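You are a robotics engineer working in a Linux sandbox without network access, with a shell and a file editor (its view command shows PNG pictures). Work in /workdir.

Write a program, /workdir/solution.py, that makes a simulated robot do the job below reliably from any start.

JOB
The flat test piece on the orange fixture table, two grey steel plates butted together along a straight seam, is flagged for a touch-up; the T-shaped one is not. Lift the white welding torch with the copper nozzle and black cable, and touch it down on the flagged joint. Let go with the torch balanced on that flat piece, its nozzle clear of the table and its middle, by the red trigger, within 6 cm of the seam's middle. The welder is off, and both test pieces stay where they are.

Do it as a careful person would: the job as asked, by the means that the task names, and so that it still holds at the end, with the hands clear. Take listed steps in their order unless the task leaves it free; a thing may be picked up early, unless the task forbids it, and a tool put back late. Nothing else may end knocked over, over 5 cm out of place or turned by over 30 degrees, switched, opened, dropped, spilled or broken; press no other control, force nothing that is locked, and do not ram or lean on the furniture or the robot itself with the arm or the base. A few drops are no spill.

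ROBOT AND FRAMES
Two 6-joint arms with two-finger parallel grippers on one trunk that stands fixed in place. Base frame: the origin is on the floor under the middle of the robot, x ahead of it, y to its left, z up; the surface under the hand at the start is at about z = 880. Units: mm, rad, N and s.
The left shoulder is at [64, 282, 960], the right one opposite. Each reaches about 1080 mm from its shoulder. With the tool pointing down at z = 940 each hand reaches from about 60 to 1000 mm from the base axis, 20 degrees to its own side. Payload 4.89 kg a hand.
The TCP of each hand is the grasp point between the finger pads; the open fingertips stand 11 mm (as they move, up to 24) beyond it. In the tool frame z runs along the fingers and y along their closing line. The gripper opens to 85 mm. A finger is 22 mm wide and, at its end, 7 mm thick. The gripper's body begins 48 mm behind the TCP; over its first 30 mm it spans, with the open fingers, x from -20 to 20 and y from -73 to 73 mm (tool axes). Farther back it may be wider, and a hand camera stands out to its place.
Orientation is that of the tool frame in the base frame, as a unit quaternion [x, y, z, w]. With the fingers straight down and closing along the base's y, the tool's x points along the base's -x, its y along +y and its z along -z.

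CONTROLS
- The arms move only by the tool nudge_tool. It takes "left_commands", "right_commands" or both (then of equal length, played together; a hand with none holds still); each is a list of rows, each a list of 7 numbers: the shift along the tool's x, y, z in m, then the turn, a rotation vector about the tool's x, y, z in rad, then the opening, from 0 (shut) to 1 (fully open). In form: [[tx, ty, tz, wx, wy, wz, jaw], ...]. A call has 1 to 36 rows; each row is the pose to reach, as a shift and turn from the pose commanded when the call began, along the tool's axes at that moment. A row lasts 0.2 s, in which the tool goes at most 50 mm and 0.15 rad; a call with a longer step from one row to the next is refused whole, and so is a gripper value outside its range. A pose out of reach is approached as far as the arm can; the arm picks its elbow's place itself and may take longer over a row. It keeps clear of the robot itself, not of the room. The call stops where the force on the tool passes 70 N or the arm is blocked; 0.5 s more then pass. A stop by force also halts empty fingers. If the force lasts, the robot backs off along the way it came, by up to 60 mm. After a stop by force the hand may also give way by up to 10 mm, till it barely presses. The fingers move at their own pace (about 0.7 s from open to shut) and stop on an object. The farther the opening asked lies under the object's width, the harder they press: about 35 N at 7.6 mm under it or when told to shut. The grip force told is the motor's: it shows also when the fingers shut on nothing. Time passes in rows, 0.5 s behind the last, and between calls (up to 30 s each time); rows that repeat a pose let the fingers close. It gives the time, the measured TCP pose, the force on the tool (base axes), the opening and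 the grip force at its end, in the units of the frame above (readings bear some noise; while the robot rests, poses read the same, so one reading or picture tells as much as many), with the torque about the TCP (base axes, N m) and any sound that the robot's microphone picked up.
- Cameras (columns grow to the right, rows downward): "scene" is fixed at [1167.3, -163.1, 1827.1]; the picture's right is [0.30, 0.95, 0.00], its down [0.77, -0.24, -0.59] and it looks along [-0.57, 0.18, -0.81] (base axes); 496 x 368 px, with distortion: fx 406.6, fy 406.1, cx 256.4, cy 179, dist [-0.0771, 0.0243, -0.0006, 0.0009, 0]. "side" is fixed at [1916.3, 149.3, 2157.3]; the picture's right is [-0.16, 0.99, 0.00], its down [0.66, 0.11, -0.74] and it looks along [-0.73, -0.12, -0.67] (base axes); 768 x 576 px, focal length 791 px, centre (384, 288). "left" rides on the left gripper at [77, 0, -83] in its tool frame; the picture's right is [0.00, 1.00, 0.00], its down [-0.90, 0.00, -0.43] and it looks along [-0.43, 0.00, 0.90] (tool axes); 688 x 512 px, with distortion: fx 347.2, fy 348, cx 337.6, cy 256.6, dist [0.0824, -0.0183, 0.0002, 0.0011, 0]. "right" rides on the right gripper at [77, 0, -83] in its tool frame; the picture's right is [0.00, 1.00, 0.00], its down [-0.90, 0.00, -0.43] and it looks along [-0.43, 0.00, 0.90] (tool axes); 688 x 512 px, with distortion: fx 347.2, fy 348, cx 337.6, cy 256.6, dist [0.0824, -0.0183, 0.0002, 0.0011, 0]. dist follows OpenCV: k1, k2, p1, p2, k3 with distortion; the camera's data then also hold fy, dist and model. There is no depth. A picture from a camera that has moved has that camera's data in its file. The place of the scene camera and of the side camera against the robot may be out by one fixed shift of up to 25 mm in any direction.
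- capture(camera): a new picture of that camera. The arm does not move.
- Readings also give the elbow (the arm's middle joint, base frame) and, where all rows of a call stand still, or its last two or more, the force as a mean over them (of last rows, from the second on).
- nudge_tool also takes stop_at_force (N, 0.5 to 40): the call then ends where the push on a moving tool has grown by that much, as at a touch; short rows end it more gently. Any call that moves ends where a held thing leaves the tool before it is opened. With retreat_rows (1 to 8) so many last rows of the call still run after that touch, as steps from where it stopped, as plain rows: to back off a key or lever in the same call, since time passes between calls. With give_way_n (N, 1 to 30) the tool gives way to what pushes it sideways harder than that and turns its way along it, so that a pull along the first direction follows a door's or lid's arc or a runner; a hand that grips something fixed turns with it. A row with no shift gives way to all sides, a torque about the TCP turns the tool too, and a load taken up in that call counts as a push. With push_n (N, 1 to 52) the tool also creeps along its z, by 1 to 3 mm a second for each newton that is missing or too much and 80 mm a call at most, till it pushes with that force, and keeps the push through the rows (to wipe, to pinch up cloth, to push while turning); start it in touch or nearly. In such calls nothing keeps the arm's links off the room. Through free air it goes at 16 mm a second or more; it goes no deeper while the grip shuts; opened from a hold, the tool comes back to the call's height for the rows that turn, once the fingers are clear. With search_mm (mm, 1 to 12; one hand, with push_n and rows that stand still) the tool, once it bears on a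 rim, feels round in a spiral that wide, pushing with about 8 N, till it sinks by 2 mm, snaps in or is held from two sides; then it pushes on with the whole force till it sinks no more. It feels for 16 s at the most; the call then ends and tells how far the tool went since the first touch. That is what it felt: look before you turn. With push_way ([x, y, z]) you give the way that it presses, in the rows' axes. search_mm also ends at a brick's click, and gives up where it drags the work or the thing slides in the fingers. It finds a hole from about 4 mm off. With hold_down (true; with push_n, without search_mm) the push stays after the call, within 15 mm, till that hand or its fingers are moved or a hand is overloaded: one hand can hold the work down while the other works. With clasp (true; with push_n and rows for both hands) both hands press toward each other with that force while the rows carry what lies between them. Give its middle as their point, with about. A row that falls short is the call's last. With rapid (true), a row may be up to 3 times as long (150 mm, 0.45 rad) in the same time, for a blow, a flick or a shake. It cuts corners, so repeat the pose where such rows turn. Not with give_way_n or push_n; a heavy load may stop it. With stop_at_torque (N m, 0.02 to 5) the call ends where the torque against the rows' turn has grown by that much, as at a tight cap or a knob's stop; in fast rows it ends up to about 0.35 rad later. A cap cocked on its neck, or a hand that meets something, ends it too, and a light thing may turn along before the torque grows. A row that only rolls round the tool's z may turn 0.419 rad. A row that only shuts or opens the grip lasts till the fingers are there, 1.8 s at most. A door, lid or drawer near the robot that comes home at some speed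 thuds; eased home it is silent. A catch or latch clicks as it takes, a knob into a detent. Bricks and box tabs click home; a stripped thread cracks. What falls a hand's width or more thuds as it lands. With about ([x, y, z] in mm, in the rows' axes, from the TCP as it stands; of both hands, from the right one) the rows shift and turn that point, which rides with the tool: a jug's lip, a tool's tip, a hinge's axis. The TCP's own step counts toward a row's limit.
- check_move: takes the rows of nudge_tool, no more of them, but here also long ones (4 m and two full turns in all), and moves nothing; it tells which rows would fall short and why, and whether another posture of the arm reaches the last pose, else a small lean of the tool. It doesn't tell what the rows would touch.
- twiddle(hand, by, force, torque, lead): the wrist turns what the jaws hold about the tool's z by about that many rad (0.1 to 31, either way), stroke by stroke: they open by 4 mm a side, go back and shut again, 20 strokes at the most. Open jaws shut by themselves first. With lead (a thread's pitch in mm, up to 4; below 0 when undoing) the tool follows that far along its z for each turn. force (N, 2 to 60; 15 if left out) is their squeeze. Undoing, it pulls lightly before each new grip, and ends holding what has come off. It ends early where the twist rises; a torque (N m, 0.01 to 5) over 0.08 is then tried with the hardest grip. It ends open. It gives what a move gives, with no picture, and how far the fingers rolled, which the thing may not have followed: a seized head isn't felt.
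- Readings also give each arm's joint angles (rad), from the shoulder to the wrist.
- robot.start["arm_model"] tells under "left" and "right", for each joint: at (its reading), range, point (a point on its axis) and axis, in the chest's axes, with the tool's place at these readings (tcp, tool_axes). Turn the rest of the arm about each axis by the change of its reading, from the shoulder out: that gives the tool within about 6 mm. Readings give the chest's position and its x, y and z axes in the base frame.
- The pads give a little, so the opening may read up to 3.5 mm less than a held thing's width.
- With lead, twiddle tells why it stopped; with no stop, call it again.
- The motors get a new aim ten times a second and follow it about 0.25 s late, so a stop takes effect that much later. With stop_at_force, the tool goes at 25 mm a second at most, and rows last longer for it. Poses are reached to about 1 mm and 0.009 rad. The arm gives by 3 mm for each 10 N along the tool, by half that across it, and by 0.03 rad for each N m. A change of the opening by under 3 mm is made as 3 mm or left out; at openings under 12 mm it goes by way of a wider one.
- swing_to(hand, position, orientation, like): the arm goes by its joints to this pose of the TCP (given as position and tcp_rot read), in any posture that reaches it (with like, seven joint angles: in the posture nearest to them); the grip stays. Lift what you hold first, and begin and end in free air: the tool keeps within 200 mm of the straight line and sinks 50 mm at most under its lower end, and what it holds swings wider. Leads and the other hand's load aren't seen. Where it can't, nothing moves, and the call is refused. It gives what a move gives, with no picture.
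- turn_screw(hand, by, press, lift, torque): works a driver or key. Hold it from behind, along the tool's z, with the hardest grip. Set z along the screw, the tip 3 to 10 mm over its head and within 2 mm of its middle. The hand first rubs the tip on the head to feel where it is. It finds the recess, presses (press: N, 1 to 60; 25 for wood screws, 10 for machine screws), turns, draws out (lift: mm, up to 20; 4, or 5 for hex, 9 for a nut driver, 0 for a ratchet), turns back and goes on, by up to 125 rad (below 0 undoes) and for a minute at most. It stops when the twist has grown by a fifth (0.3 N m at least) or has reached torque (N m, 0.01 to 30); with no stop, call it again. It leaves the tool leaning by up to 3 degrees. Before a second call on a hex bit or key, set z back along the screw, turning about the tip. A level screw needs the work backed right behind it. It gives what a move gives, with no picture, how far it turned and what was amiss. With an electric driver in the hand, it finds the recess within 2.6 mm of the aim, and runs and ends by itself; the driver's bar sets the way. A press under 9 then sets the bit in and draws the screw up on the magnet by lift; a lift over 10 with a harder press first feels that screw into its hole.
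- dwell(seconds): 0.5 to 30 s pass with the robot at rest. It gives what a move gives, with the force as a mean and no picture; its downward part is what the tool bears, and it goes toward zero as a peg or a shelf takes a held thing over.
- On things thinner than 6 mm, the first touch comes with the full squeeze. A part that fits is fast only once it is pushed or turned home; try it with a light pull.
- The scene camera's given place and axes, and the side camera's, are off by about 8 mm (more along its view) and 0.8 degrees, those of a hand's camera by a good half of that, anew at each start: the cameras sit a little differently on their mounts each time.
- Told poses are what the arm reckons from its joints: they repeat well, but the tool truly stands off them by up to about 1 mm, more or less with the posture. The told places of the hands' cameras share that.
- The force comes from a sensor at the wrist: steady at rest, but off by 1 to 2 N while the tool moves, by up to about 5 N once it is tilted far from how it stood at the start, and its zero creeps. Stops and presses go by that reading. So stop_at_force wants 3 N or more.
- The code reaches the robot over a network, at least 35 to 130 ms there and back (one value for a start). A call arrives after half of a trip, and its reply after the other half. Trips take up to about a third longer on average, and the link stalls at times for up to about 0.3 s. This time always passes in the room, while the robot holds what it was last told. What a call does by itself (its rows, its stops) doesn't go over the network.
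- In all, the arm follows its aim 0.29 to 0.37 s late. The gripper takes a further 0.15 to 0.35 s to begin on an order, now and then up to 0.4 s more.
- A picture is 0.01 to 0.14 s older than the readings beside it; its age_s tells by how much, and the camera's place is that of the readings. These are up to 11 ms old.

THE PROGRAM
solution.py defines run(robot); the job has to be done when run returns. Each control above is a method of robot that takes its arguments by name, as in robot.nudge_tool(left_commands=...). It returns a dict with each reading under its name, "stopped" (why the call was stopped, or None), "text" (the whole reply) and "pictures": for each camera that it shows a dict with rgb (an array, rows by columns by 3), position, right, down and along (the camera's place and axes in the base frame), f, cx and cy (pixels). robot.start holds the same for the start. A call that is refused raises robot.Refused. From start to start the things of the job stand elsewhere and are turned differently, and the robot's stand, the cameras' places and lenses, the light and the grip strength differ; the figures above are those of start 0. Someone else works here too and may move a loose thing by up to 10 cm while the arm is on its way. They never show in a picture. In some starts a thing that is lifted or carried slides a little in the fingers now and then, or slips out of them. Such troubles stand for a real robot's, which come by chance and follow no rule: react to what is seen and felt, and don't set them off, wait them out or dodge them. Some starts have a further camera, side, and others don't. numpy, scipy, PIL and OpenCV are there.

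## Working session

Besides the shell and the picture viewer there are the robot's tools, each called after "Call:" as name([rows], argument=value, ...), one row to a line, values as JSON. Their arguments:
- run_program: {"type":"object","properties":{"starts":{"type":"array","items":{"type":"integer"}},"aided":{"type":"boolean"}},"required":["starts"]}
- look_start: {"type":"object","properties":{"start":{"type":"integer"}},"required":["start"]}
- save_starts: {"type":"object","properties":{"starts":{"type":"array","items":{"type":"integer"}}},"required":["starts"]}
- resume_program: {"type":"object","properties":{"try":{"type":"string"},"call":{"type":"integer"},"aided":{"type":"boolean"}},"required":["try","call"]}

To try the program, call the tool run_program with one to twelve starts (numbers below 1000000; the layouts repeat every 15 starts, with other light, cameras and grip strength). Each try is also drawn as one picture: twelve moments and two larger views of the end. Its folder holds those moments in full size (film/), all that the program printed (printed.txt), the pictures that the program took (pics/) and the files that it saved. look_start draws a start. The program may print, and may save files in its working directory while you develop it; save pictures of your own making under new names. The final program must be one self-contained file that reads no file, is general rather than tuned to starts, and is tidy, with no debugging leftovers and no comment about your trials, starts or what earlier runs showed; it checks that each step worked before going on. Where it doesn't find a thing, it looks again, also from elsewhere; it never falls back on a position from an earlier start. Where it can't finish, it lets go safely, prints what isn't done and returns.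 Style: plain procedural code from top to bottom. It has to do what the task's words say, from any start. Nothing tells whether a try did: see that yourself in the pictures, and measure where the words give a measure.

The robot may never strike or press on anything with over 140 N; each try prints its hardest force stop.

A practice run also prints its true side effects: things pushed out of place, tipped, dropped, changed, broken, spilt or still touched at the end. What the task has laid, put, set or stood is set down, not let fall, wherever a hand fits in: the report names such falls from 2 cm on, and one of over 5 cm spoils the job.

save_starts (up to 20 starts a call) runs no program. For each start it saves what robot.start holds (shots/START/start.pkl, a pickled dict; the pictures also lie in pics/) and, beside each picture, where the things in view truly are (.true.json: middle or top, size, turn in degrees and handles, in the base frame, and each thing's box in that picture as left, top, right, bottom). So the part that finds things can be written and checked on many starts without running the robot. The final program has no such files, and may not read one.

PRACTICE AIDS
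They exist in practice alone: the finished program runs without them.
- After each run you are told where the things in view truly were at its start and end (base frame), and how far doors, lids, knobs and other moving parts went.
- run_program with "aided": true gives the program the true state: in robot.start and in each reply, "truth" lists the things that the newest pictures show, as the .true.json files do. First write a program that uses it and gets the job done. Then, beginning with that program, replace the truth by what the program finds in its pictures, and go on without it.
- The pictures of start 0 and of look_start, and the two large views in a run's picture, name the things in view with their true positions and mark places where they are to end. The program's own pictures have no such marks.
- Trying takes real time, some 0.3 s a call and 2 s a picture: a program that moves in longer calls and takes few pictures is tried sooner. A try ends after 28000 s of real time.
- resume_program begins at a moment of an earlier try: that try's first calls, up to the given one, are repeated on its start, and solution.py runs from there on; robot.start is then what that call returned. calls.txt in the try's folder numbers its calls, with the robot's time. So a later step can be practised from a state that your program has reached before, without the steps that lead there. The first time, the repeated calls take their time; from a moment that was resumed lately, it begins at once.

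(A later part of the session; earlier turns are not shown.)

```bash
cd /workdir; cat m_top.py m_move.py m_job.py
```

```text
"""Lays the welding torch on the flat test piece: the right hand carries it, the left leads its cable."""
import cv2
import numpy as np
from scipy.ndimage import maximum_filter, median_filter
from scipy.spatial.transform import Rotation

# Lengths are in mm and angles in degrees, in the base frame.
UP = np.array([0.0, 0.0, 1.0])
TABLE = 880.0
CAMERA = np.array([77.0, 0.0, -83.0])   # a hand camera's place in the tool frame
PIECE = (100.0, 80.0)                   # a test piece along and across its seam
PIECE_TOP = TABLE + 8
BEAM_WIDTH, BEAM_TOP = 120.0, TABLE + 70
GRIP_PITCH, CABLE_PITCH = 20.0, 26.0    # lean of the hands along the handle and along the cable
LEAD = 240.0                            # the left hand's place on the cable, behind its bend

now = {}                                # the robot's latest readings
unloaded = {'left': 0, 'right': 0}      # what each wrist read before its fingers shut


# ---------------------------------------------------------------- frames and motion

def ahead(yaw):
    return np.array([np.cos(np.radians(yaw)), np.sin(np.radians(yaw)), 0.0])


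def aside(yaw):
    return ahead(yaw - 90)


def tool(yaw, pitch=0.0, roll=0.0):
    """Fingers down, closing across yaw; pitch swings their tips along yaw, roll to its right."""
    return Rotation.from_euler('ZXY', [yaw, -roll, 180 - pitch], degrees=True).as_matrix()


def pose(hand):
    return np.array(now[hand + '_position']), Rotation.from_quat(now[hand + '_tcp_rot']).as_matrix()


def force(hand):
    return np.array(now[hand + '_contact_force'])


def travel(robot, step=20.0, stop_at_force=None, **ways):
    """Each hand is given (waypoints, opening) and goes through its waypoints in step with the other."""
    legs = {hand: [pose(hand)] + list(points) for hand, (points, _) in ways.items()}
    track = {hand: [] for hand in ways}
    for i in range(len(next(iter(legs.values()))) - 1):
        shift = {hand: np.asarray(leg[i + 1][0]) - leg[i][0] for hand, leg in legs.items()}
        turn = {hand: Rotation.from_matrix(leg[i][1].T @ leg[i + 1][1]) for hand, leg in legs.items()}
        count = 1 + int(max(max(np.linalg.norm(shift[h]), 330 * turn[h].magnitude()) for h in ways) / step)
        for hand, leg in legs.items():
            track[hand] += [(leg[i][0] + u * shift[hand], leg[i][1] @ (turn[hand] ** u).as_matrix())
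                            for u in np.arange(1, count + 1) / count]
    options = {'stop_at_force': stop_at_force} if stop_at_force else {}
    for first in range(0, len(track[hand]), 33):
        for hand, (_, opening) in ways.items():
            origin, axes = pose(hand)
            rows = [[*(axes.T @ (p - origin) / 1000), *Rotation.from_matrix(axes.T @ r).as_rotvec(), opening]
                    for p, r in track[hand][first:first + 33]]
            options[hand + '_commands'] = np.array(rows + rows[-1:] * 2).tolist()
        now.update(robot.nudge_tool(**options))
        if now['stopped']:
            raise RuntimeError('a move was stopped: ' + now['stopped'])
    for hand, leg in legs.items():
        if np.linalg.norm(pose(hand)[0] - leg[-1][0]) > 25:
            raise RuntimeError(f'the {hand} hand fell short of its aim')


def shift_hand(robot, hand, shift, opening, **options):
    position, axes = pose(hand)
    travel(robot, **{hand: ([(position + shift, axes)], opening)}, **options)


def set_jaws(robot, hand, opening):
    """Opens or shuts the fingers where they are and tells the width they come to."""
    now.update(robot.nudge_tool(**{hand + '_commands': [[0, 0, 0, 0, 0, 0, opening]] * 6}))
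    return now[hand + '_gripper_width']


def snap(robot, hand):
    now.update(robot.capture(camera=hand))
    return now['pictures'][hand]


def look(robot, hand, eye, axes):
    """Brings the empty hand's camera to eye and takes a picture."""
    travel(robot, step=40, **{hand: ([(np.asarray(eye) - axes @ CAMERA, axes)], 1)})
    return snap(robot, hand)


# ---------------------------------------------------------------- finding things

def find_beam(robot):
    for eye in ((830, -430, 1220), (830, -250, 1220), (740, -330, 1230)):
        edge = beam_edge_in(look(robot, 'right', eye, tool(85)))
        if edge is not None:
            return edge
    raise RuntimeError('the beam was not found')


def find_piece(robot):
    """Middle of the flat piece's seam. Close looks from opposite sides cancel the camera's own offset."""
    for eye in ((430, 110, 1280), (540, 260, 1280), (400, -20, 1300), (420, 420, 1300)):
        for place, _, _ in plates_in(look(robot, 'left', eye, tool(0, -10))):
            close = [plate_near(look(robot, 'left', place + [-40, 0, 290] - 70 * ahead(yaw), tool(yaw)), place, 40)
                     for yaw in (85, -85)]
            if None not in close and close[0][2] + close[1][2] > 0:
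                return (close[0][0] + close[1][0]) / 2
    raise RuntimeError('the flat test piece was not found')


def find_torch(robot, first):
    """The torch's pose, from pairs of views along the table, the pair nearest to first before the others."""
    stations = [(765, -400), (620, -250), (480, -250), (520, -20), (700, -100)]
    for x, y in sorted(stations, key=lambda station: np.hypot(station[0] - first[0], station[1] + 200 - first[1])):
        torch, match = torch_in([look(robot, 'right', (x + dx, y - dx / 2, 1225), tool(85)) for dx in (65, -65)])
        note('torch', torch, match)
        if match > 0.33:
            return torch
    raise RuntimeError('the torch was not found')


# ---------------------------------------------------------------- the torch

def holds(hand):
    return 10 < now[hand + '_gripper_width'] < 46 and now[hand + '_finger_force'] > 5


def carrying(position, yaw, pitch=0.0):
    """The right hand's pose with the handle at position; far out, the wrist leans back to stay in reach."""
    stretch = np.hypot(position[0] - 60, position[1] + 420) + 0.25 * (position[2] - TABLE)
    return position, tool(yaw, GRIP_PITCH + pitch, np.clip((stretch - 925) / 4, 0, 12))


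def pick_up(robot, torch, edge):
    # A last look from just above, in case it was moved meanwhile.
    yaw = torch[3]
    eye = torch[:3] - 150 * ahead(yaw) - 30 * aside(yaw) + 200 * UP
    picture = look(robot, 'right', eye, carrying(eye + 60 * aside(yaw), yaw, -15)[1])
    if torch[2] < TABLE + 26:
        torch = np.array([*torch[:2], TABLE + 16, yaw, 0, 0])
    torch, match = fit_torch([picture], torch, [12, 12, 0.3, 4, 0.3, 1])
    note('close', torch, match)
    if match < 0.4:
        raise RuntimeError('the torch is no longer where it was seen')
    yaw = torch[3]
    grasp, axes = carrying(torch[:3] + 2 * ahead(yaw) + 8 * UP, yaw, torch[4])
    travel(robot, step=40, right=([(grasp + 50 * UP, axes)], 0.8))
    travel(robot, stop_at_force=20, right=([(grasp, axes)], 0.8))
    unloaded['right'] = force('right')
    if not 30 < set_jaws(robot, 'right', 0) < 44:
        set_jaws(robot, 'right', 0.8)
        raise RuntimeError('the fingers missed the handle')
    mark(robot, 'shut', 'right')
    # The nozzle droops as it leaves the table: turn it away from the beam so that it can't hook under it.
    nozzle = torch[:3] + torch_axes(torch) @ [-259, 65, 0]
    yaw += 3 if 0 < nozzle[0] - edge - BEAM_WIDTH < 45 else 0
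    lift = [grasp + [3, 0, 10], grasp + [3, 0, 45], np.array([grasp[0] - 10, grasp[1], max(TABLE + 135, grasp[2] + 50)])]
    travel(robot, right=([carrying(p, yaw, torch[4] * share) for p, share in zip(lift, (1, 1, 0))], 0))


def hand_yaw(hand):
    closing = pose(hand)[1][:, 1]
    return np.degrees(np.arctan2(-closing[0], closing[1]))


def to_bend(yaw):
    """From the handle to the set bend in the cable, which a resting torch has on top of a beam."""
    return 340 * ahead(yaw) + 58 * aside(yaw)


def draw_back(robot, edge):
    """Turns the torch into line with its cable, then pulls the cable in over the beams, clear of everything."""
    start, start_yaw = pose('right')[0], hand_yaw('right')
    bend = start + to_bend(start_yaw)
    end = np.array([min(edge - 252, 410), min(bend[1] - 210, 120), TABLE + 110])
    turned = np.array([bend[0] + 25, end[1] + to_bend(29)[1], TABLE + 165])
    way = []
    for u in np.arange(1, 6) / 5:
        yaw = start_yaw + (33 - start_yaw) * u
        way.append(carrying((bend + (turned - bend) * u - to_bend(yaw)) * [1, 1, 0] + turned[2] * UP, yaw))
    way += [carrying((way[-1][0] + end) / 2 + 15 * UP, 30), carrying(end, 29)]
    travel(robot, right=(way, 0))
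    mark(robot, 'stage', 'right')


def grip_offset(robot):
    """How far toward the cable of the handle's middle the right hand has it."""
    position, yaw = pose('right')[0], hand_yaw('right')
    torch, match = fit_torch([snap(robot, 'right')], [*(position - 12 * UP), yaw, 4, 5], [9, 9, 4, 2, 4, 5])
    note('hand', torch, match, (position - torch[:3]) @ ahead(yaw))
    if not holds('right'):
        raise RuntimeError('the torch has slipped out of the hand')
    return (position - torch[:3]) @ ahead(yaw) if match > 0.25 else 0.0


# ---------------------------------------------------------------- the cable

def take_cable(robot):
    """The left hand grips the cable LEAD mm behind its bend."""
    bend = pose('right')[0] + to_bend(hand_yaw('right'))
    x, y = bend[0] + LEAD, bend[1]
    pictures = []
    for sideways in ((110, 0), (220,), (330, -60)):
        pictures += [look(robot, 'left', (x - 215, y + dy, TABLE + 300), tool(0, CABLE_PITCH)) for dy in sideways]
        points, clear = cable_in(pictures, np.arange(x - 120, x + 41, 4.0), np.arange(y - 130, y + 330, 2.0),
                                 TABLE + np.arange(70, 210, 3.0))
        near = points[abs(points[:, 0] - x) <= 30]
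        slope, place = np.polyfit(near[:, 0] - x, near, 1)
        note('cable', place, slope, clear)
        if clear < 0.75:
            continue
        axes = tool(np.degrees(np.arctan(slope[1])), CABLE_PITCH)
        travel(robot, step=40, left=([(place - 70 * axes[:, 2], axes)], 0.7))
        travel(robot, stop_at_force=20, left=([(place + 2 * UP, axes)], 0.7))
        unloaded['left'] = force('left')
        if 12 < set_jaws(robot, 'left', 0) < 26:
            mark(robot, 'grip', None)
            return
        drop_hand(robot, 'left')
    raise RuntimeError('the cable was not caught')


def drop_hand(robot, hand):
    """Opens the hand just enough and draws it off what it held."""
    set_jaws(robot, hand, 0.52)
    set_jaws(robot, hand, 0.7)
    shift_hand(robot, hand, max(60, TABLE + 170 - pose(hand)[0][2]) * UP, 0.7)


def let_cable_go(robot):
    """Follows the cable's sideways pull till it is slack, so that it doesn't spring when it is let go."""
    along = ahead(hand_yaw('left'))
    for _ in range(4):
        pull = force('left') - unloaded['left']
        sideways = pull - (pull @ along) * along
        note('ease', pose('left')[0], pull)
        if np.linalg.norm(sideways) < 2:
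            break
        shift_hand(robot, 'left', np.clip(5 * sideways, -20, 20) + 0.5 * (pull @ along) * along, 0)
    drop_hand(robot, 'left')


def lay_down(robot, piece, edge, offset):
    """Both hands swing torch and cable across; the left feeds the cable back and low over the beam, so that
    it lies there slack instead of arching up and tipping the torch on to its nozzle."""
    q = Q
    side = min(q['side'], edge - 69 - piece[0])
    yaw = np.degrees(np.arccos((edge - 13 - piece[0] - side) / 355)) + q['dY']
    handle = piece + q['sc'] * ahead(yaw) + side * aside(yaw)
    start, start_yaw = pose('right')[0], hand_yaw('right')
    grip, grip_yaw = pose('left')[0], hand_yaw('left')
    over = np.array([handle[0] + q['ox'], min(handle[1] + q['oy'], 420), q['zo'] - 55])
    lead_from, lead_to = grip - start - to_bend(start_yaw), 0.97 * LEAD * ahead(q['phi']) + 55 * UP
    right, left = [], []
    for u in np.arange(1, 7) / 6:
        share = np.array([u, u, min(1, 2.5 * u)])
        place, turn = start + (over - start) * share, start_yaw + (yaw - start_yaw) * u
        right.append((place, tool(turn, GRIP_PITCH)))
        left.append((place + to_bend(turn) + lead_from + (lead_to - lead_from) * share,
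                     tool(grip_yaw + (q['phi'] + q['lo'] - grip_yaw) * u, CABLE_PITCH)))
    travel(robot, right=(right, 0), left=(left, 0))
    mark(robot, 'over')
    offset = grip_offset(robot)
    hand, axes = handle + offset * ahead(yaw) + 32 * UP, tool(yaw, GRIP_PITCH, q['ro'])
    grip = (handle + to_bend(yaw) + q['k'] * LEAD * ahead(q['phi2'])) * [1, 1, 0] + (q['gz'] + 2) * UP
    lead = tool(q['phi2'] + q['ly'], CABLE_PITCH + q['lp'], -q['tw'])
    travel(robot, right=([(hand + 30 * UP, axes)], 0), left=([(grip + 25 * UP, lead)], 0))
    travel(robot, step=8, right=([(hand, axes)], 0), left=([(grip, lead)], 0))
    mark(robot, 'down')


def bear_down(robot):
    """Lowers the right hand till what lies under the torch carries it, and a little more."""
    for _ in range(25):
        missing = 6 - (force('right') - unloaded['right'])[2]
        if missing < 2.5:
            return
        shift_hand(robot, 'right', -min(0.4 * missing, 6) * UP, 0)
    raise RuntimeError('the torch met nothing to rest on')


def fault_in_rest(robot, handle, yaw, piece):
    """What is wrong with the way the torch lies, or None."""
    centre = handle - 100 * ahead(yaw) - 25 * aside(yaw)
    pictures = [look(robot, 'right', centre * [1, 1, 0] + (TABLE + 245) * UP - back * aside(yaw), tool(yaw - 90))
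                for back in (5, 105)]
    torch, match = fit_torch(pictures, [*handle[:2], TABLE + 25, yaw, 0, 0], [12, 12, 5, 5, 2, 6])
    plate = plate_near(pictures[0], piece, 120)
    note('rest', torch, match, plate and plate[0])
    if match < 0.3 or plate is None:
        return 'the torch is not seen on the flat piece'
    middle, seat, nozzle, ring, tail = torch[:3] + np.array(
        [[-85, 30, 0], [-75, 0, -16.5], [-250, 57, -10], [-202, 16, -13], [80, 0, -13]]) @ torch_axes(torch).T
    note('  ', middle - plate[0], seat, [p[2] - seat[2] + 8 for p in (nozzle, ring, tail)])
    if np.linalg.norm((middle - plate[0])[:2]) > 50:
        return 'the torch lies too far from the seam'
    if min(nozzle[2], ring[2], tail[2]) - seat[2] + PIECE_TOP - TABLE < 3:
        return 'the torch touches the table'
    return None


def park(robot, hand):
    position, axes = pose(hand)
    aside_of_work = np.array([600, 620 if hand == 'left' else -330, 1200])
    travel(robot, step=40, **{hand: ([(position + max(0, 1080 - position[2]) * UP, axes), (aside_of_work, tool(0))], 1)})


def piece_again(robot, piece):
    """Looks past the held torch to see whether the piece was moved meanwhile."""
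    for dx, dy in ((-40, 260), (40, 330)):
        eye = (piece[0] + dx, max(piece[1] + dy / 2, pose('right')[0][1] + dy), 1280)
        plate = plate_near(look(robot, 'left', eye, tool(0, -5)), piece, 130)
        note('again', plate and plate[0], plate and plate[2])
        if plate and np.linalg.norm(plate[0] - piece) < 20:
            break
        if plate and plate[2] > -0.05:
            return plate[0]
    return piece


def clear_hands(robot):
    if holds('left'):
        let_cable_go(robot)
    park(robot, 'left')
    if not holds('right'):
        shift_hand(robot, 'right', max(0, 1060 - pose('right')[0][2]) * UP, 0.7)


def run(robot):
    now.update(robot.start)
    last_seen = np.array([900, -150])
    if now['time_s'] > 1:
        last_seen = pose('right')[0]
        clear_hands(robot)
    edge = find_beam(robot)
    piece = find_piece(robot)
    note('found', edge, piece)
    for _ in range(3):
        try:
            clear_hands(robot)
            if not holds('right'):
                pick_up(robot, find_torch(robot, last_seen), edge)
            draw_back(robot, edge)
            offset = grip_offset(robot)
            piece = piece_again(robot, piece)
            take_cable(robot)
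            lay_down(robot, piece, edge, offset)
            bear_down(robot)
            mark(robot, 'press')
            let_cable_go(robot)
            mark(robot, 'Lup')
            park(robot, 'left')
            last_seen, yaw = pose('right')[0], hand_yaw('right')
            drop_hand(robot, 'right')
            mark(robot, 'free')
            fault = fault_in_rest(robot, last_seen, yaw, piece)
        except (RuntimeError, robot.Refused) as trouble:
            fault, last_seen = str(trouble), pose('right')[0]
        note('fault', fault)
        if fault is None:
            break
    park(robot, 'right')


Q = dict(dY=7, sc=72, side=15, ox=-80, oy=90, phi=12, lo=0, zo=1090, phi2=0, k=1.0, gz=982, ly=0, lp=-9, tw=0, ro=3)
```

```bash
cd /workdir; cat m_see.py m_torch.py m_more.py dev.py; cat x_job.py; cat x2.py | tail -60
```

```text
# ---------------------------------------------------------------- pictures

def sample(picture, points):
    """Logarithm of the colour at which the picture shows each point; NaN out of view or behind a finger."""
    if 'log' not in picture:
        picture['log'] = np.log(cv2.GaussianBlur(picture['rgb'].astype('f4'), (0, 0), 0.7) + 12)
        v, u = np.indices(picture['rgb'].shape[:2])
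        picture['log'][(v > picture['cy'] + 45) & (abs(u - picture['cx']) > 95)] = np.nan
    ray = points - picture['position']
    depth = np.maximum(ray @ picture['along'], 1e-3)
    x, y = (np.clip(ray @ picture[axis] / depth, -1.4, 1.4) for axis in ('right', 'down'))
    k1, k2, p1, p2, k3 = picture.get('dist', np.zeros(5))
    r2 = x * x + y * y
    gain = 1 + r2 * (k1 + r2 * (k2 + r2 * k3))
    u = (x * gain + 2 * p1 * x * y + p2 * (r2 + 2 * x * x)) * picture['f'] + picture['cx']
    v = (y * gain + p1 * (r2 + 2 * y * y) + 2 * p2 * x * y) * picture.get('fy', picture['f']) + picture['cy']
    u, v = (c.astype('f4').reshape(-1, c.shape[-1]) for c in (u, v))
    colours = cv2.remap(picture['log'], u, v, cv2.INTER_LINEAR, borderValue=(np.nan,) * 3)
    return colours.reshape(points.shape)


def plane(xs, ys, z):
    return np.stack(np.broadcast_arrays(xs[:, None], ys[None, :], float(z)), axis=-1)


def greyness(colours):
    """1 on bare steel, 0 on the orange table."""
    return np.clip((colours[..., 2] - colours[..., 0] + 0.9) / 0.5, 0, 1)


def plates_in(picture):
    """The test pieces in the picture, the flattest first: middle, yaw and flatness (above 0 for a butt joint)."""
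    xs, ys = picture['position'][0] + np.arange(-220, 330, 2.0), picture['position'][1] + np.arange(-400, 400, 2.0)
    grey = np.nan_to_num(greyness(sample(picture, plane(xs, ys, PIECE_TOP))), nan=0.5)
    patch = plane(np.arange(-80, 81, 2.0), np.arange(-80, 81, 2.0), 0)
    yaws, fits = np.arange(0, 180, 3), []
    for yaw in yaws:
        outside = np.maximum(abs(patch @ ahead(yaw)) - PIECE[0] / 2, abs(patch @ aside(yaw)) - PIECE[1] / 2)
        plate, rim = (outside < 0) & (outside > -12), (outside >= 0) & (outside < 12)
        fits.append(cv2.filter2D(grey, -1, plate / plate.sum() - rim / rim.sum()))
    fit = np.max(fits, axis=0)
    found = []
    for i, j in np.argwhere((fit == maximum_filter(fit, 41)) & (fit > 0.5)):
        middle, yaw = np.array([xs[i], ys[j], PIECE_TOP]), yaws[np.argmax([f[i, j] for f in fits])]
        across = plane(np.arange(-35, 36.0), np.arange(-32, 33.0), 0) @ np.array([ahead(yaw), aside(yaw), UP])
        profile = np.median(np.nan_to_num(sample(picture, middle + across)[..., 1]), axis=0)
        # A butt joint is an even face with one thin dark line; an upright plate shades a broad band.
        face = median_filter(profile, 11)
        found.append((middle, yaw, (face - profile)[26:39].max() - np.ptp(face)))
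    return sorted(found, key=lambda plate: -plate[2])


def plate_near(picture, place, distance):
    return next((plate for plate in plates_in(picture) if np.linalg.norm(plate[0] - place) < distance), None)


# The torch in its own frame: origin in the middle of the handle, x toward the cable, y toward the
# trigger's side. Each part is a rod: its two ends, its radius and the colour that sets it off.
LIGHT, DARK, RED, METAL = (0, 0, 1), (-1, 0, 0), (1.5, -1.5, 0), (0.8, -1.6, 0.8)
PARTS = [((-78, 0), (-15, 0), 18.5, LIGHT), ((-5, 0), (50, 0), 17.5, LIGHT), ((62, 0), (80, 0), 13, DARK),
         ((-103, 0), (-87, 0), 15, DARK), ((-170, 0), (-128, 0), 9, LIGHT), ((-204, 18), (-200, 15), 13, DARK),
         ((-244, 53), (-214, 28), 11, METAL), ((-64, 27), (-27, 27), 4.5, RED)]
# Where along the handle one colour gives way to the next: place, colour, side on which it lies.
JOINTS = [(-83, LIGHT, 1), (58, LIGHT, -1), (-107, DARK, 1)]


def torch_axes(poses):
    """A torch pose is x, y, z, yaw, pitch (nozzle down) and roll (trigger up)."""
    return Rotation.from_euler('ZYX', poses[..., 3:] * [1, -1, 1], degrees=True).as_matrix()


def torch_match(pictures, poses, gap, spacing):
    """How well the torch's outline at each pose is borne out, by colours gap mm to either side of it."""
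    centres, directions, radii, colours = [], [], [], []
    for start, end, radius, colour in PARTS:
        start, end = np.array([*start, 0.0]), np.array([*end, 0.0])
        length = np.linalg.norm(end - start)
        count = 1 + int(length / spacing)
        centres += [start + (end - start) * (i + 0.5) / count for i in range(count)]
        directions, radii, colours = (directions + [(end - start) / length] * count,
                                      radii + [radius] * count, colours + [colour] * count)
    centres += [np.array([s, 0.0, 0.0]) for s, _, _ in JOINTS]
    directions += [np.array([1.0, 0.0, 0.0])] * len(JOINTS)
    axes = torch_axes(poses).transpose(0, 2, 1)
    centres, directions = poses[:, None, :3] + np.array(centres) @ axes, np.array(directions) @ axes
    radii, n = np.array(radii)[:, None], len(radii)
    total = 0
    for picture in pictures:
        normal = np.cross(directions, centres - picture['position'])
        normal /= np.linalg.norm(normal, axis=-1, keepdims=True)
        front = np.cross(directions, normal)
        step = []
        for side in (-1, 1):
            inner = sample(picture, centres[:, :n] + side * normal[:, :n] * np.maximum(radii - gap, 0))
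            outer = sample(picture, centres[:, :n] + side * normal[:, :n] * (radii + gap))
            step.append(((inner - outer) * colours).sum(-1))
            face = centres[:, n:] + 13 * front[:, n:] + 5 * side * normal[:, n:]
            reach = directions[:, n:] * np.array([[way * gap] for _, _, way in JOINTS])
            step.append(((sample(picture, face + reach) - sample(picture, face - reach)) * [c for _, c, _ in JOINTS]).sum(-1))
        step = np.nan_to_num(np.tanh(1.5 * np.concatenate(step, axis=1)))
        weights = np.tile([1.0] * n + [n / 12] * len(JOINTS), 2)
        total = total + step @ weights / weights.sum()
    return total / len(pictures)


def fit_torch(pictures, guess, spread):
    """Narrows a cloud of poses around the guess down to the best match; gives that pose and its match."""
    rng = np.random.default_rng(0)
    mean, cover = np.array(guess, float), np.diag(np.square(spread))
    for gap in np.geomspace(7, 1.5, 16):
        poses = rng.multivariate_normal(mean, cover, 400)
        match = torch_match(pictures, poses, gap, 7)
        best = poses[np.argsort(match)[-40:]]
        cover = 0.35 * cover + 0.65 * (best - mean).T @ (best - mean) / len(best)
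        mean = best.mean(axis=0)
    return mean, torch_match(pictures, mean[None], 3, 7)[0]


def torch_in(pictures):
    """The torch's pose from a search of all that the pictures show, and its match."""
    spots = []
    for z in TABLE + np.array([20, 55, 90]):
        grid = plane(np.arange(300, 1150, 3.0), np.arange(-500, 550, 3.0), z)
        blue = [np.nan_to_num(sample(p, grid)[..., 2], nan=4) for p in pictures]
        light = np.mean([cv2.blur(b, (9, 9)) - cv2.blur(b, (31, 31)) for b in blue], axis=0)[::3, ::3]
        spots += list(grid[::3, ::3][light >= np.sort(light, axis=None)[-250]])
    poses = np.array([[*spot, yaw, 0, 0] for spot in spots for yaw in range(-20, 160, 5)])
    match = np.concatenate([torch_match(pictures, part, 8, 25) for part in np.array_split(poses, 10)])
    fits = []
    for _ in range(4):
        guess = poses[match.argmax()]
        fits.append(fit_torch(pictures, guess, [8, 8, 14, 3, 4, 8]))
        match[np.linalg.norm(poses[:, :2] - guess[:2], axis=1) < 40] = -1
    return max(fits, key=lambda fit: fit[1])


def beam_edge_in(picture):
    """The x at which the nearer beam begins, from a picture taken beyond it; None where it doesn't show."""
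    xs, ys = picture['position'][0] + np.arange(-320, -40, 2.0), picture['position'][1] + np.arange(30, 180, 3.0)
    grey = np.nan_to_num(greyness(sample(picture, plane(xs, ys, BEAM_TOP))), nan=0.5)
    steel = np.quantile(grey, 0.3, axis=1)
    rise = np.array([steel[i:i + 15].mean() - steel[i - 20:i].mean() for i in range(20, len(xs) - 15)])
    return xs[20 + rise.argmax()] - 4 if rise.max() > 0.6 else None


def cable_in(pictures, xs, ys, zs):
    """Follows a dark round cable along x through the given box: its points, and how clearly they show."""
    clear = np.zeros((len(xs), len(ys), len(zs)))
    for picture in pictures:
        for k, z in enumerate(zs):
            colours = sample(picture, plane(xs, ys, z))
            tint = 1 - np.exp(-np.ptp(colours, axis=-1))
            shade = colours.max(axis=-1) + 1.5 * tint
            flank = np.minimum(np.roll(shade, 7, axis=1), np.roll(shade, -7, axis=1))
            core = np.mean([np.roll(shade, i, axis=1) for i in range(-3, 4)], axis=0)
            clear[..., k] += np.nan_to_num(np.tanh(flank - core) - 0.5 * np.clip(tint - 0.15, 0, 0.3))
    best = [clear[0]]
    for layer in clear[1:]:
        best.append(layer + np.maximum(maximum_filter(best[-1], (5, 1)), maximum_filter(best[-1], (5, 3)) - 0.15))
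    js, ks = np.indices(clear[0].shape)
    j, k = np.unravel_index(best[-1].argmax(), js.shape)
    points, seen = [], []
    for i in reversed(range(len(xs))):
        near = np.where((abs(js - j) <= 2) & (abs(ks - k) <= 1), best[i] - 0.15 * (ks != k), -np.inf)
        j, k = np.unravel_index(near.argmax(), js.shape)
        points.append((xs[i], ys[j], zs[k]))
        seen.append(clear[i, j, k])
    return np.array(points), np.mean(seen)




# ---- development wrapper
import pickle as _pk
LOG=open('log.txt','w'); REC=[]; TR={}
def log(*a): print(*a,file=LOG,flush=True)
def _f(v,n=0): return ','.join(f'{x:.{n}f}' for x in np.atleast_1d(v))
def true_torch(T):
    if not all('welding torch'+k in T for k in ('',' nozzle',' trigger')): return None
    t=T['welding torch']; H=np.array(t['handles'][0],float); N=np.array(T['welding torch nozzle']['centre'],float); g=T['welding torch trigger']
    A=np.array([[-228,40,0],[-85.5,29.6,0],[0,-300,0.]]); Bv=np.array([N-H,np.array(t['centre'])-H,300*np.array(g['axis'])*np.sign(np.array(g['axis'])@aside(t['yaw']+130))])
    Q=Rotation.align_vectors(Bv,A,weights=[1,.01,1])[0].as_matrix(); a=Q[:,0]; l=-Q[:,1]
    return dict(H=H,Q=Q,N=N,mid=np.array(t['centre'],float),ypr=np.degrees([np.arctan2(a[1],a[0]),np.arcsin(a[2]),-np.arcsin(l[2])]),clr=(H-252*a-57*l)[2]-890)
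class Spy:
    def __init__(s,r): s.r=r; s.start=r.start; s.Refused=r.Refused; s.n=0; s.see(r.start)
    def see(s,r):
        T={t['name']:t for t in r.get('truth',[])}; TR.update(T); return T
    def __getattr__(s,k):
        def f(**a):
            r=getattr(s.r,k)(**a); s.n+=1
            e=dict(n=s.n,call=k,args=a,r={q:v for q,v in r.items() if q not in ('pictures','truth')})
            if k=='capture': e['T']=s.see(r); e['torch']=true_torch(e['T'])
            REC.append(e); _pk.dump(REC,open('rec.pkl','wb'))
            if r.get('stopped'): log('STOP',s.n,r['stopped'][:100])
            return r
        return f
def mark(robot,tag,cam='scene'):
    s=f'{tag:6s} c{robot.n} t{now["time_s"]:.0f}'
    for h in ('right','left'):
        if now[h+'_gripper_width']<50: s+=f' {h[0].upper()} {_f(pose(h)[0])} w{now[h+"_gripper_width"]:.0f} F {_f(force(h),1)}'
    REC[-1]['tag']=tag
    if 'truth' in robot.start and cam:
        robot.capture(camera=cam); REC[-1]['tag']=tag+'_'; t=REC[-1]['torch']
        if t:
            s+=f" T {_f(t['H'])} ypr {_f(t['ypr'],1)} clr {t['clr']:.0f} nz {t['N'][2]:.0f}"
            if t['H'][2]<915 and t['H'][0]<680: s+=f" d {np.linalg.norm(t['mid']-TR['butt joint test piece']['centre']-[0,0,7]):.0f}"
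    log(s)
_run=run
def run(robot): _run(Spy(robot))
def note(*a): log(*[_f(x,2 if np.abs(x).max()<2 else 0) if isinstance(x,(np.ndarray,list,float,np.floating)) else x for x in a])
def project(picture, points):
    d = np.asarray(points, float) - picture['position']
    z = d @ picture['along']
    x, y = d @ picture['right'] / z, d @ picture['down'] / z
    k1, k2, p1, p2, k3 = picture.get('dist', np.zeros(5))
    r2 = x * x + y * y
    gain = 1 + r2 * (k1 + r2 * (k2 + r2 * k3))
    u = (x * gain + 2 * p1 * x * y + p2 * (r2 + 2 * x * x)) * picture['f'] + picture['cx']
    v = (y * gain + p1 * (r2 + 2 * y * y) + 2 * p2 * x * y) * picture.get('fy', picture['f']) + picture['cy']
    seen = (z > 0) & (r2 < 2.2)
    return np.where(seen, u, -9).astype('f4'), np.where(seen, v, -9).astype('f4')
def flat(c,X,Y,z):
    u,v=project(c,np.dstack([X,Y,np.zeros(X.shape)+z]))
    im=cv2.remap(c['rgb'],u,v,cv2.INTER_LINEAR)
    h,w=c['rgb'].shape[:2]
    return im,(u>=0)&(u<w-1)&(v>=0)&(v<h-1)
def trace(pics,xs,ys,zs):
    X,Y=np.meshgrid(xs,ys,indexing='ij'); vol=[]
    for z in zs:
        tot=0
        for c in pics:
            im,ok=flat(c,X,Y,z); im=im.astype('f4')
            v=np.log(im.max(2)+12); sat=(im.max(2)-im.min(2))/(im.max(2)+12)
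            v=v+1.5*sat
            inner=cv2.blur(v,(7,1)); side=cv2.blur(v,(3,1))
            e=np.minimum(np.roll(side,7,1),np.roll(side,-7,1))-inner
            tot=tot+np.tanh(e)*ok+0.5*np.clip(0.15-cv2.blur(sat,(7,1)),-0.3,0)*ok
        vol.append(tot)
    vol=np.stack(vol,2)
    acc=[vol[0]]
    for i in range(1,len(xs)): acc.append(vol[i]+np.maximum(maximum_filter(acc[-1],(5,1)),maximum_filter(acc[-1],(5,3))-0.15))
    j,k=np.unravel_index(acc[-1].argmax(),acc[-1].shape); out=[]
    for i in range(len(xs)-1,-1,-1):
        out.append((xs[i],ys[j],zs[k],vol[i,j,k]))
        if i:
            j0,k0=max(j-2,0),max(k-1,0); a=acc[i-1][j0:j+3,k0:k+2]-0.15*(np.arange(k0,min(k+2,len(zs)))!=k)
            dj,dk=np.unravel_index(a.argmax(),a.shape); j,k=j0+dj,k0+dk
    return np.array(out[::-1])

PITCH=20
def run(robot):
    now.update(robot.start)
    look(robot,'left',(400,170,1280),tool(0,-10)); look(robot,'left',(490,300,1280),tool(0,-10))
    look(robot,'right',(700,-370,1230),tool(85)); look(robot,'right',(830,-430,1220),tool(85))
    H=np.array(TR['welding torch']['handles'][0],float); pc=np.array(TR['butt joint test piece']['centre'],float); off=H-[913,-85,896]; edge=662+off[0]; Y=80
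    ro=float(np.clip((np.hypot(H[0]-64,H[1]+282)-870)/6,0,12)); R=tool(Y,PITCH,ro)
    Rv=tool(Y,5,ro+10); look(robot,'right',H-150*ahead(Y)+200*UP-30*aside(Y),Rv)
    travel(robot,step=40,right=([(H+55*UP,R)],.8))
    try: travel(robot,stop_at_force=15,right=([(H+8*UP,R)],.8))
    except RuntimeError as e: log(e)
    snap(robot,'right'); z0=force('right')
    set_jaws(robot,'right',0); mark(robot,'shut','right')
    up=[(H+[5,0,16],tool(Y+2,PITCH,ro)),(H+[5,0,50],tool(Y+2,PITCH,ro+4)),(H+[-10,0,120],tool(Y+3,PITCH,9))]
    W=[(off+p,tool(y,PITCH,r)) for p,y,r in [((875,-85,1040),72,9),((835,-65,1045),55,6),((740,-35,1045),40,3),((600,0,1035),31,0),((410-off[0],30,990),29,0)]]
    travel(robot,right=(up,0)); mark(robot,'up','right'); travel(robot,right=(W,0)); mark(robot,'stage','right'); snap(robot,'left')
    H0=pose('right')[0]; l=175; xg=H0[0]+330+l; yg=H0[1]+130; LP=24
    pics=[look(robot,'left',(xg-190,yg+dy,1185),tool(0,LP)) for dy in (90,-20)]
    C=trace(pics,np.arange(xg-120,xg+41,4.),np.arange(yg-130,yg+130,2.),np.arange(960,1090,3.))
    k=np.abs(C[:,0]-xg)<=30; fy=np.polyfit(C[k,0]-xg,C[k,1],1); fz=np.polyfit(C[k,0]-xg,C[k,2],1)
    ly0=np.degrees(np.arctan(fy[0])); G0=np.array([xg,fy[1],fz[1]+4]); log('cable',G0.round(),round(ly0),C[:,3].mean().round(2))
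    R=tool(ly0,LP); travel(robot,step=40,left=([(G0-70*R[:,2],R)],.7)); travel(robot,left=([(G0,R)],.7)); zl=force('left'); set_jaws(robot,'left',0); mark(robot,'grip',None)
    q=dict(dY=4,sc=-78,tt=-15,ox=-70,oy=80,phi=12,lo=15,zo=1080,phi2=0,k=.95,gz=1028,ly=12,lp=5,tw=0); q['tt']=max(q['tt'],pc[0]-edge+69)
    Y=np.degrees(np.arccos((edge-21-pc[0]+q['tt']+8)/355))+q['dY']; Y0=29
    H=pc-q['sc']*ahead(Y)-q['tt']*aside(Y); K=H+340*ahead(Y)+58*aside(Y); o=np.array([q['ox'],q['oy'],0])
    H[2]=q['zo']-53; Hs=[];Ls=[]; K0=H0+340*ahead(Y0)+58*aside(Y0); err=G0-K0-l*ahead(ly0)
    for u in np.arange(1,7)/6:
        Hu=H0+(H+o-H0)*u; Hu[2]=H0[2]+(H[2]-H0[2])*min(1,2.5*u); Yu=Y0+(Y-Y0)*u; ph=ly0+(q['phi']-ly0)*u
        Gu=Hu+340*ahead(Yu)+58*aside(Yu)+l*(1-.03*u)*ahead(ph)+err*(1-u); Gu[2]=G0[2]+(q['zo']+4-G0[2])*min(1,2.5*u)
        Hs.append((Hu,tool(Yu,PITCH))); Ls.append((Gu,tool(ly0+(q['phi']+q['lo']-ly0)*u,LP)))
    travel(robot,right=(Hs,0),left=(Ls,0)); mark(robot,'over')
    G=K+l*q['k']*ahead(q['phi2']); G[2]=q['gz']+4; H[2]=920; L=tool(q['phi2']+q['ly'],LP+q['lp']); R=tool(Y,PITCH)
    travel(robot,right=([(H+28*UP,R)],0),left=([(G+25*UP,L)],0)); mark(robot,'above','right')
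    travel(robot,step=10,right=([(H,R)],0),left=([(G,L)],0))
    for i in range(6):
        f=force('right')[2]-z0[2]
        if abs(f-3)<2.5: break
        shift_hand(robot,'right',-UP*np.clip((3-f)*.4,-6,6),0)
    mark(robot,'press')
    for i in range(5):
        F=force('left')-zl; a=ahead(q['phi2']+q['ly']); side=F-(F@a)*a
        log('  ease',_f(pose('left')[0]),_f(F,1))
        if np.linalg.norm(side)<1.5: break
        shift_hand(robot,'left',np.clip(side*8,-25,25)+.5*(F@a)*a,0)
    set_jaws(robot,'left',1); shift_hand(robot,'left',-80*pose('left')[1][:,2],1); mark(robot,'Lup')
    travel(robot,step=40,left=([(np.array([750,pose('left')[0][1]+50,1200.]),tool(0))],1))
    set_jaws(robot,'right',.52); set_jaws(robot,'right',.7); shift_hand(robot,'right',130*UP,.7); mark(robot,'free')
    N=H-228*ahead(Y)-40*aside(Y); N[2]=1110
    look(robot,'right',N+[-60,10,0],tool(85,-5)); look(robot,'right',N+[70,-30,0],tool(85,-5)); mark(robot,'end')
    log(robot.check_move(right_commands=[[0,0,0,0,0,0,1],[0,-.3,0,0,0,0,1],[0,-.9,0,0,0,0,1]]))
def probe(robot,tag):
    robot.capture(camera='right'); t=REC[-1]['torch']; p,R=pose('right'); y=hand_yaw('right')
    if t is None: log(tag,'unseen'); return 99
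    d=t['Q'].T@(p-t['H']); F=force('right')-Z[0]; M=np.array(now['right_moment'])-Z[1]; B=np.array([ahead(y),aside(y),UP])
    rel=Rotation.from_matrix(t['Q'].T@R@tool(0,Z[2]).T).inv().as_euler('ZYX',degrees=True)
    log(f"{tag:5s} s{d[0]:.0f} sag{d[2]:.0f} p{-rel[1]:.0f} r{rel[2]:.0f} ({t['ypr'][1]:.0f},{t['ypr'][2]:.0f}) F {_f(B@F)} M {_f(B@M,2)}"); return d[2]
Z=[0,0,20]
def run(robot):
    now.update(robot.start); robot.capture(camera='right'); H=np.array([913,-135,896.]); Y=80
    for s,P,dz in [(5,20,8),(-8,15,7)]:
        shift_hand(robot,'right',(960-pose('right')[0][2])*UP,.8); robot.capture(camera='right'); t=REC[-1]['torch']; g=t['H']+s*ahead(t['ypr'][0])+dz*UP; y=t['ypr'][0]
        travel(robot,right=([(g+30*UP,tool(y,P)),(g,tool(y,P))],.8)); Z[:]=force('right'),np.array(now['right_moment']),P
        set_jaws(robot,'right',0); log('==',s,P,dz); probe(robot,'shut')
        W=[(g+[3,0,15],tool(83,P)),(g+[3,0,45],tool(83,P,2)),(g+[0,0,80],tool(83,P,5)),(g+[-10,0,111],tool(83,P,8))]
        W+=[(np.array(p,float),tool(yy,P,r)) for p,yy,r in [((860,-125,1045),72,5),((786,-105,1045),57,0),((713,-42,1045),33,0),((640,-36,1040),32,0),((560,-30,1032),30,0),((410,-20,990),29,0)]]
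        for i,w in enumerate(W):
            travel(robot,right=([w],0))
            if probe(robot,str(i))>21: break
            if i in (2,9): now.update(robot.dwell(seconds=10)); probe(robot,'dwell')
        travel(robot,right=(W[i-1:2:-1]+[(g+[12,0,100],tool(85,P,5)),(g+[12,0,45],tool(85,P))],0)); probe(robot,'back'); bear_down(robot); set_jaws(robot,'right',.8)
```

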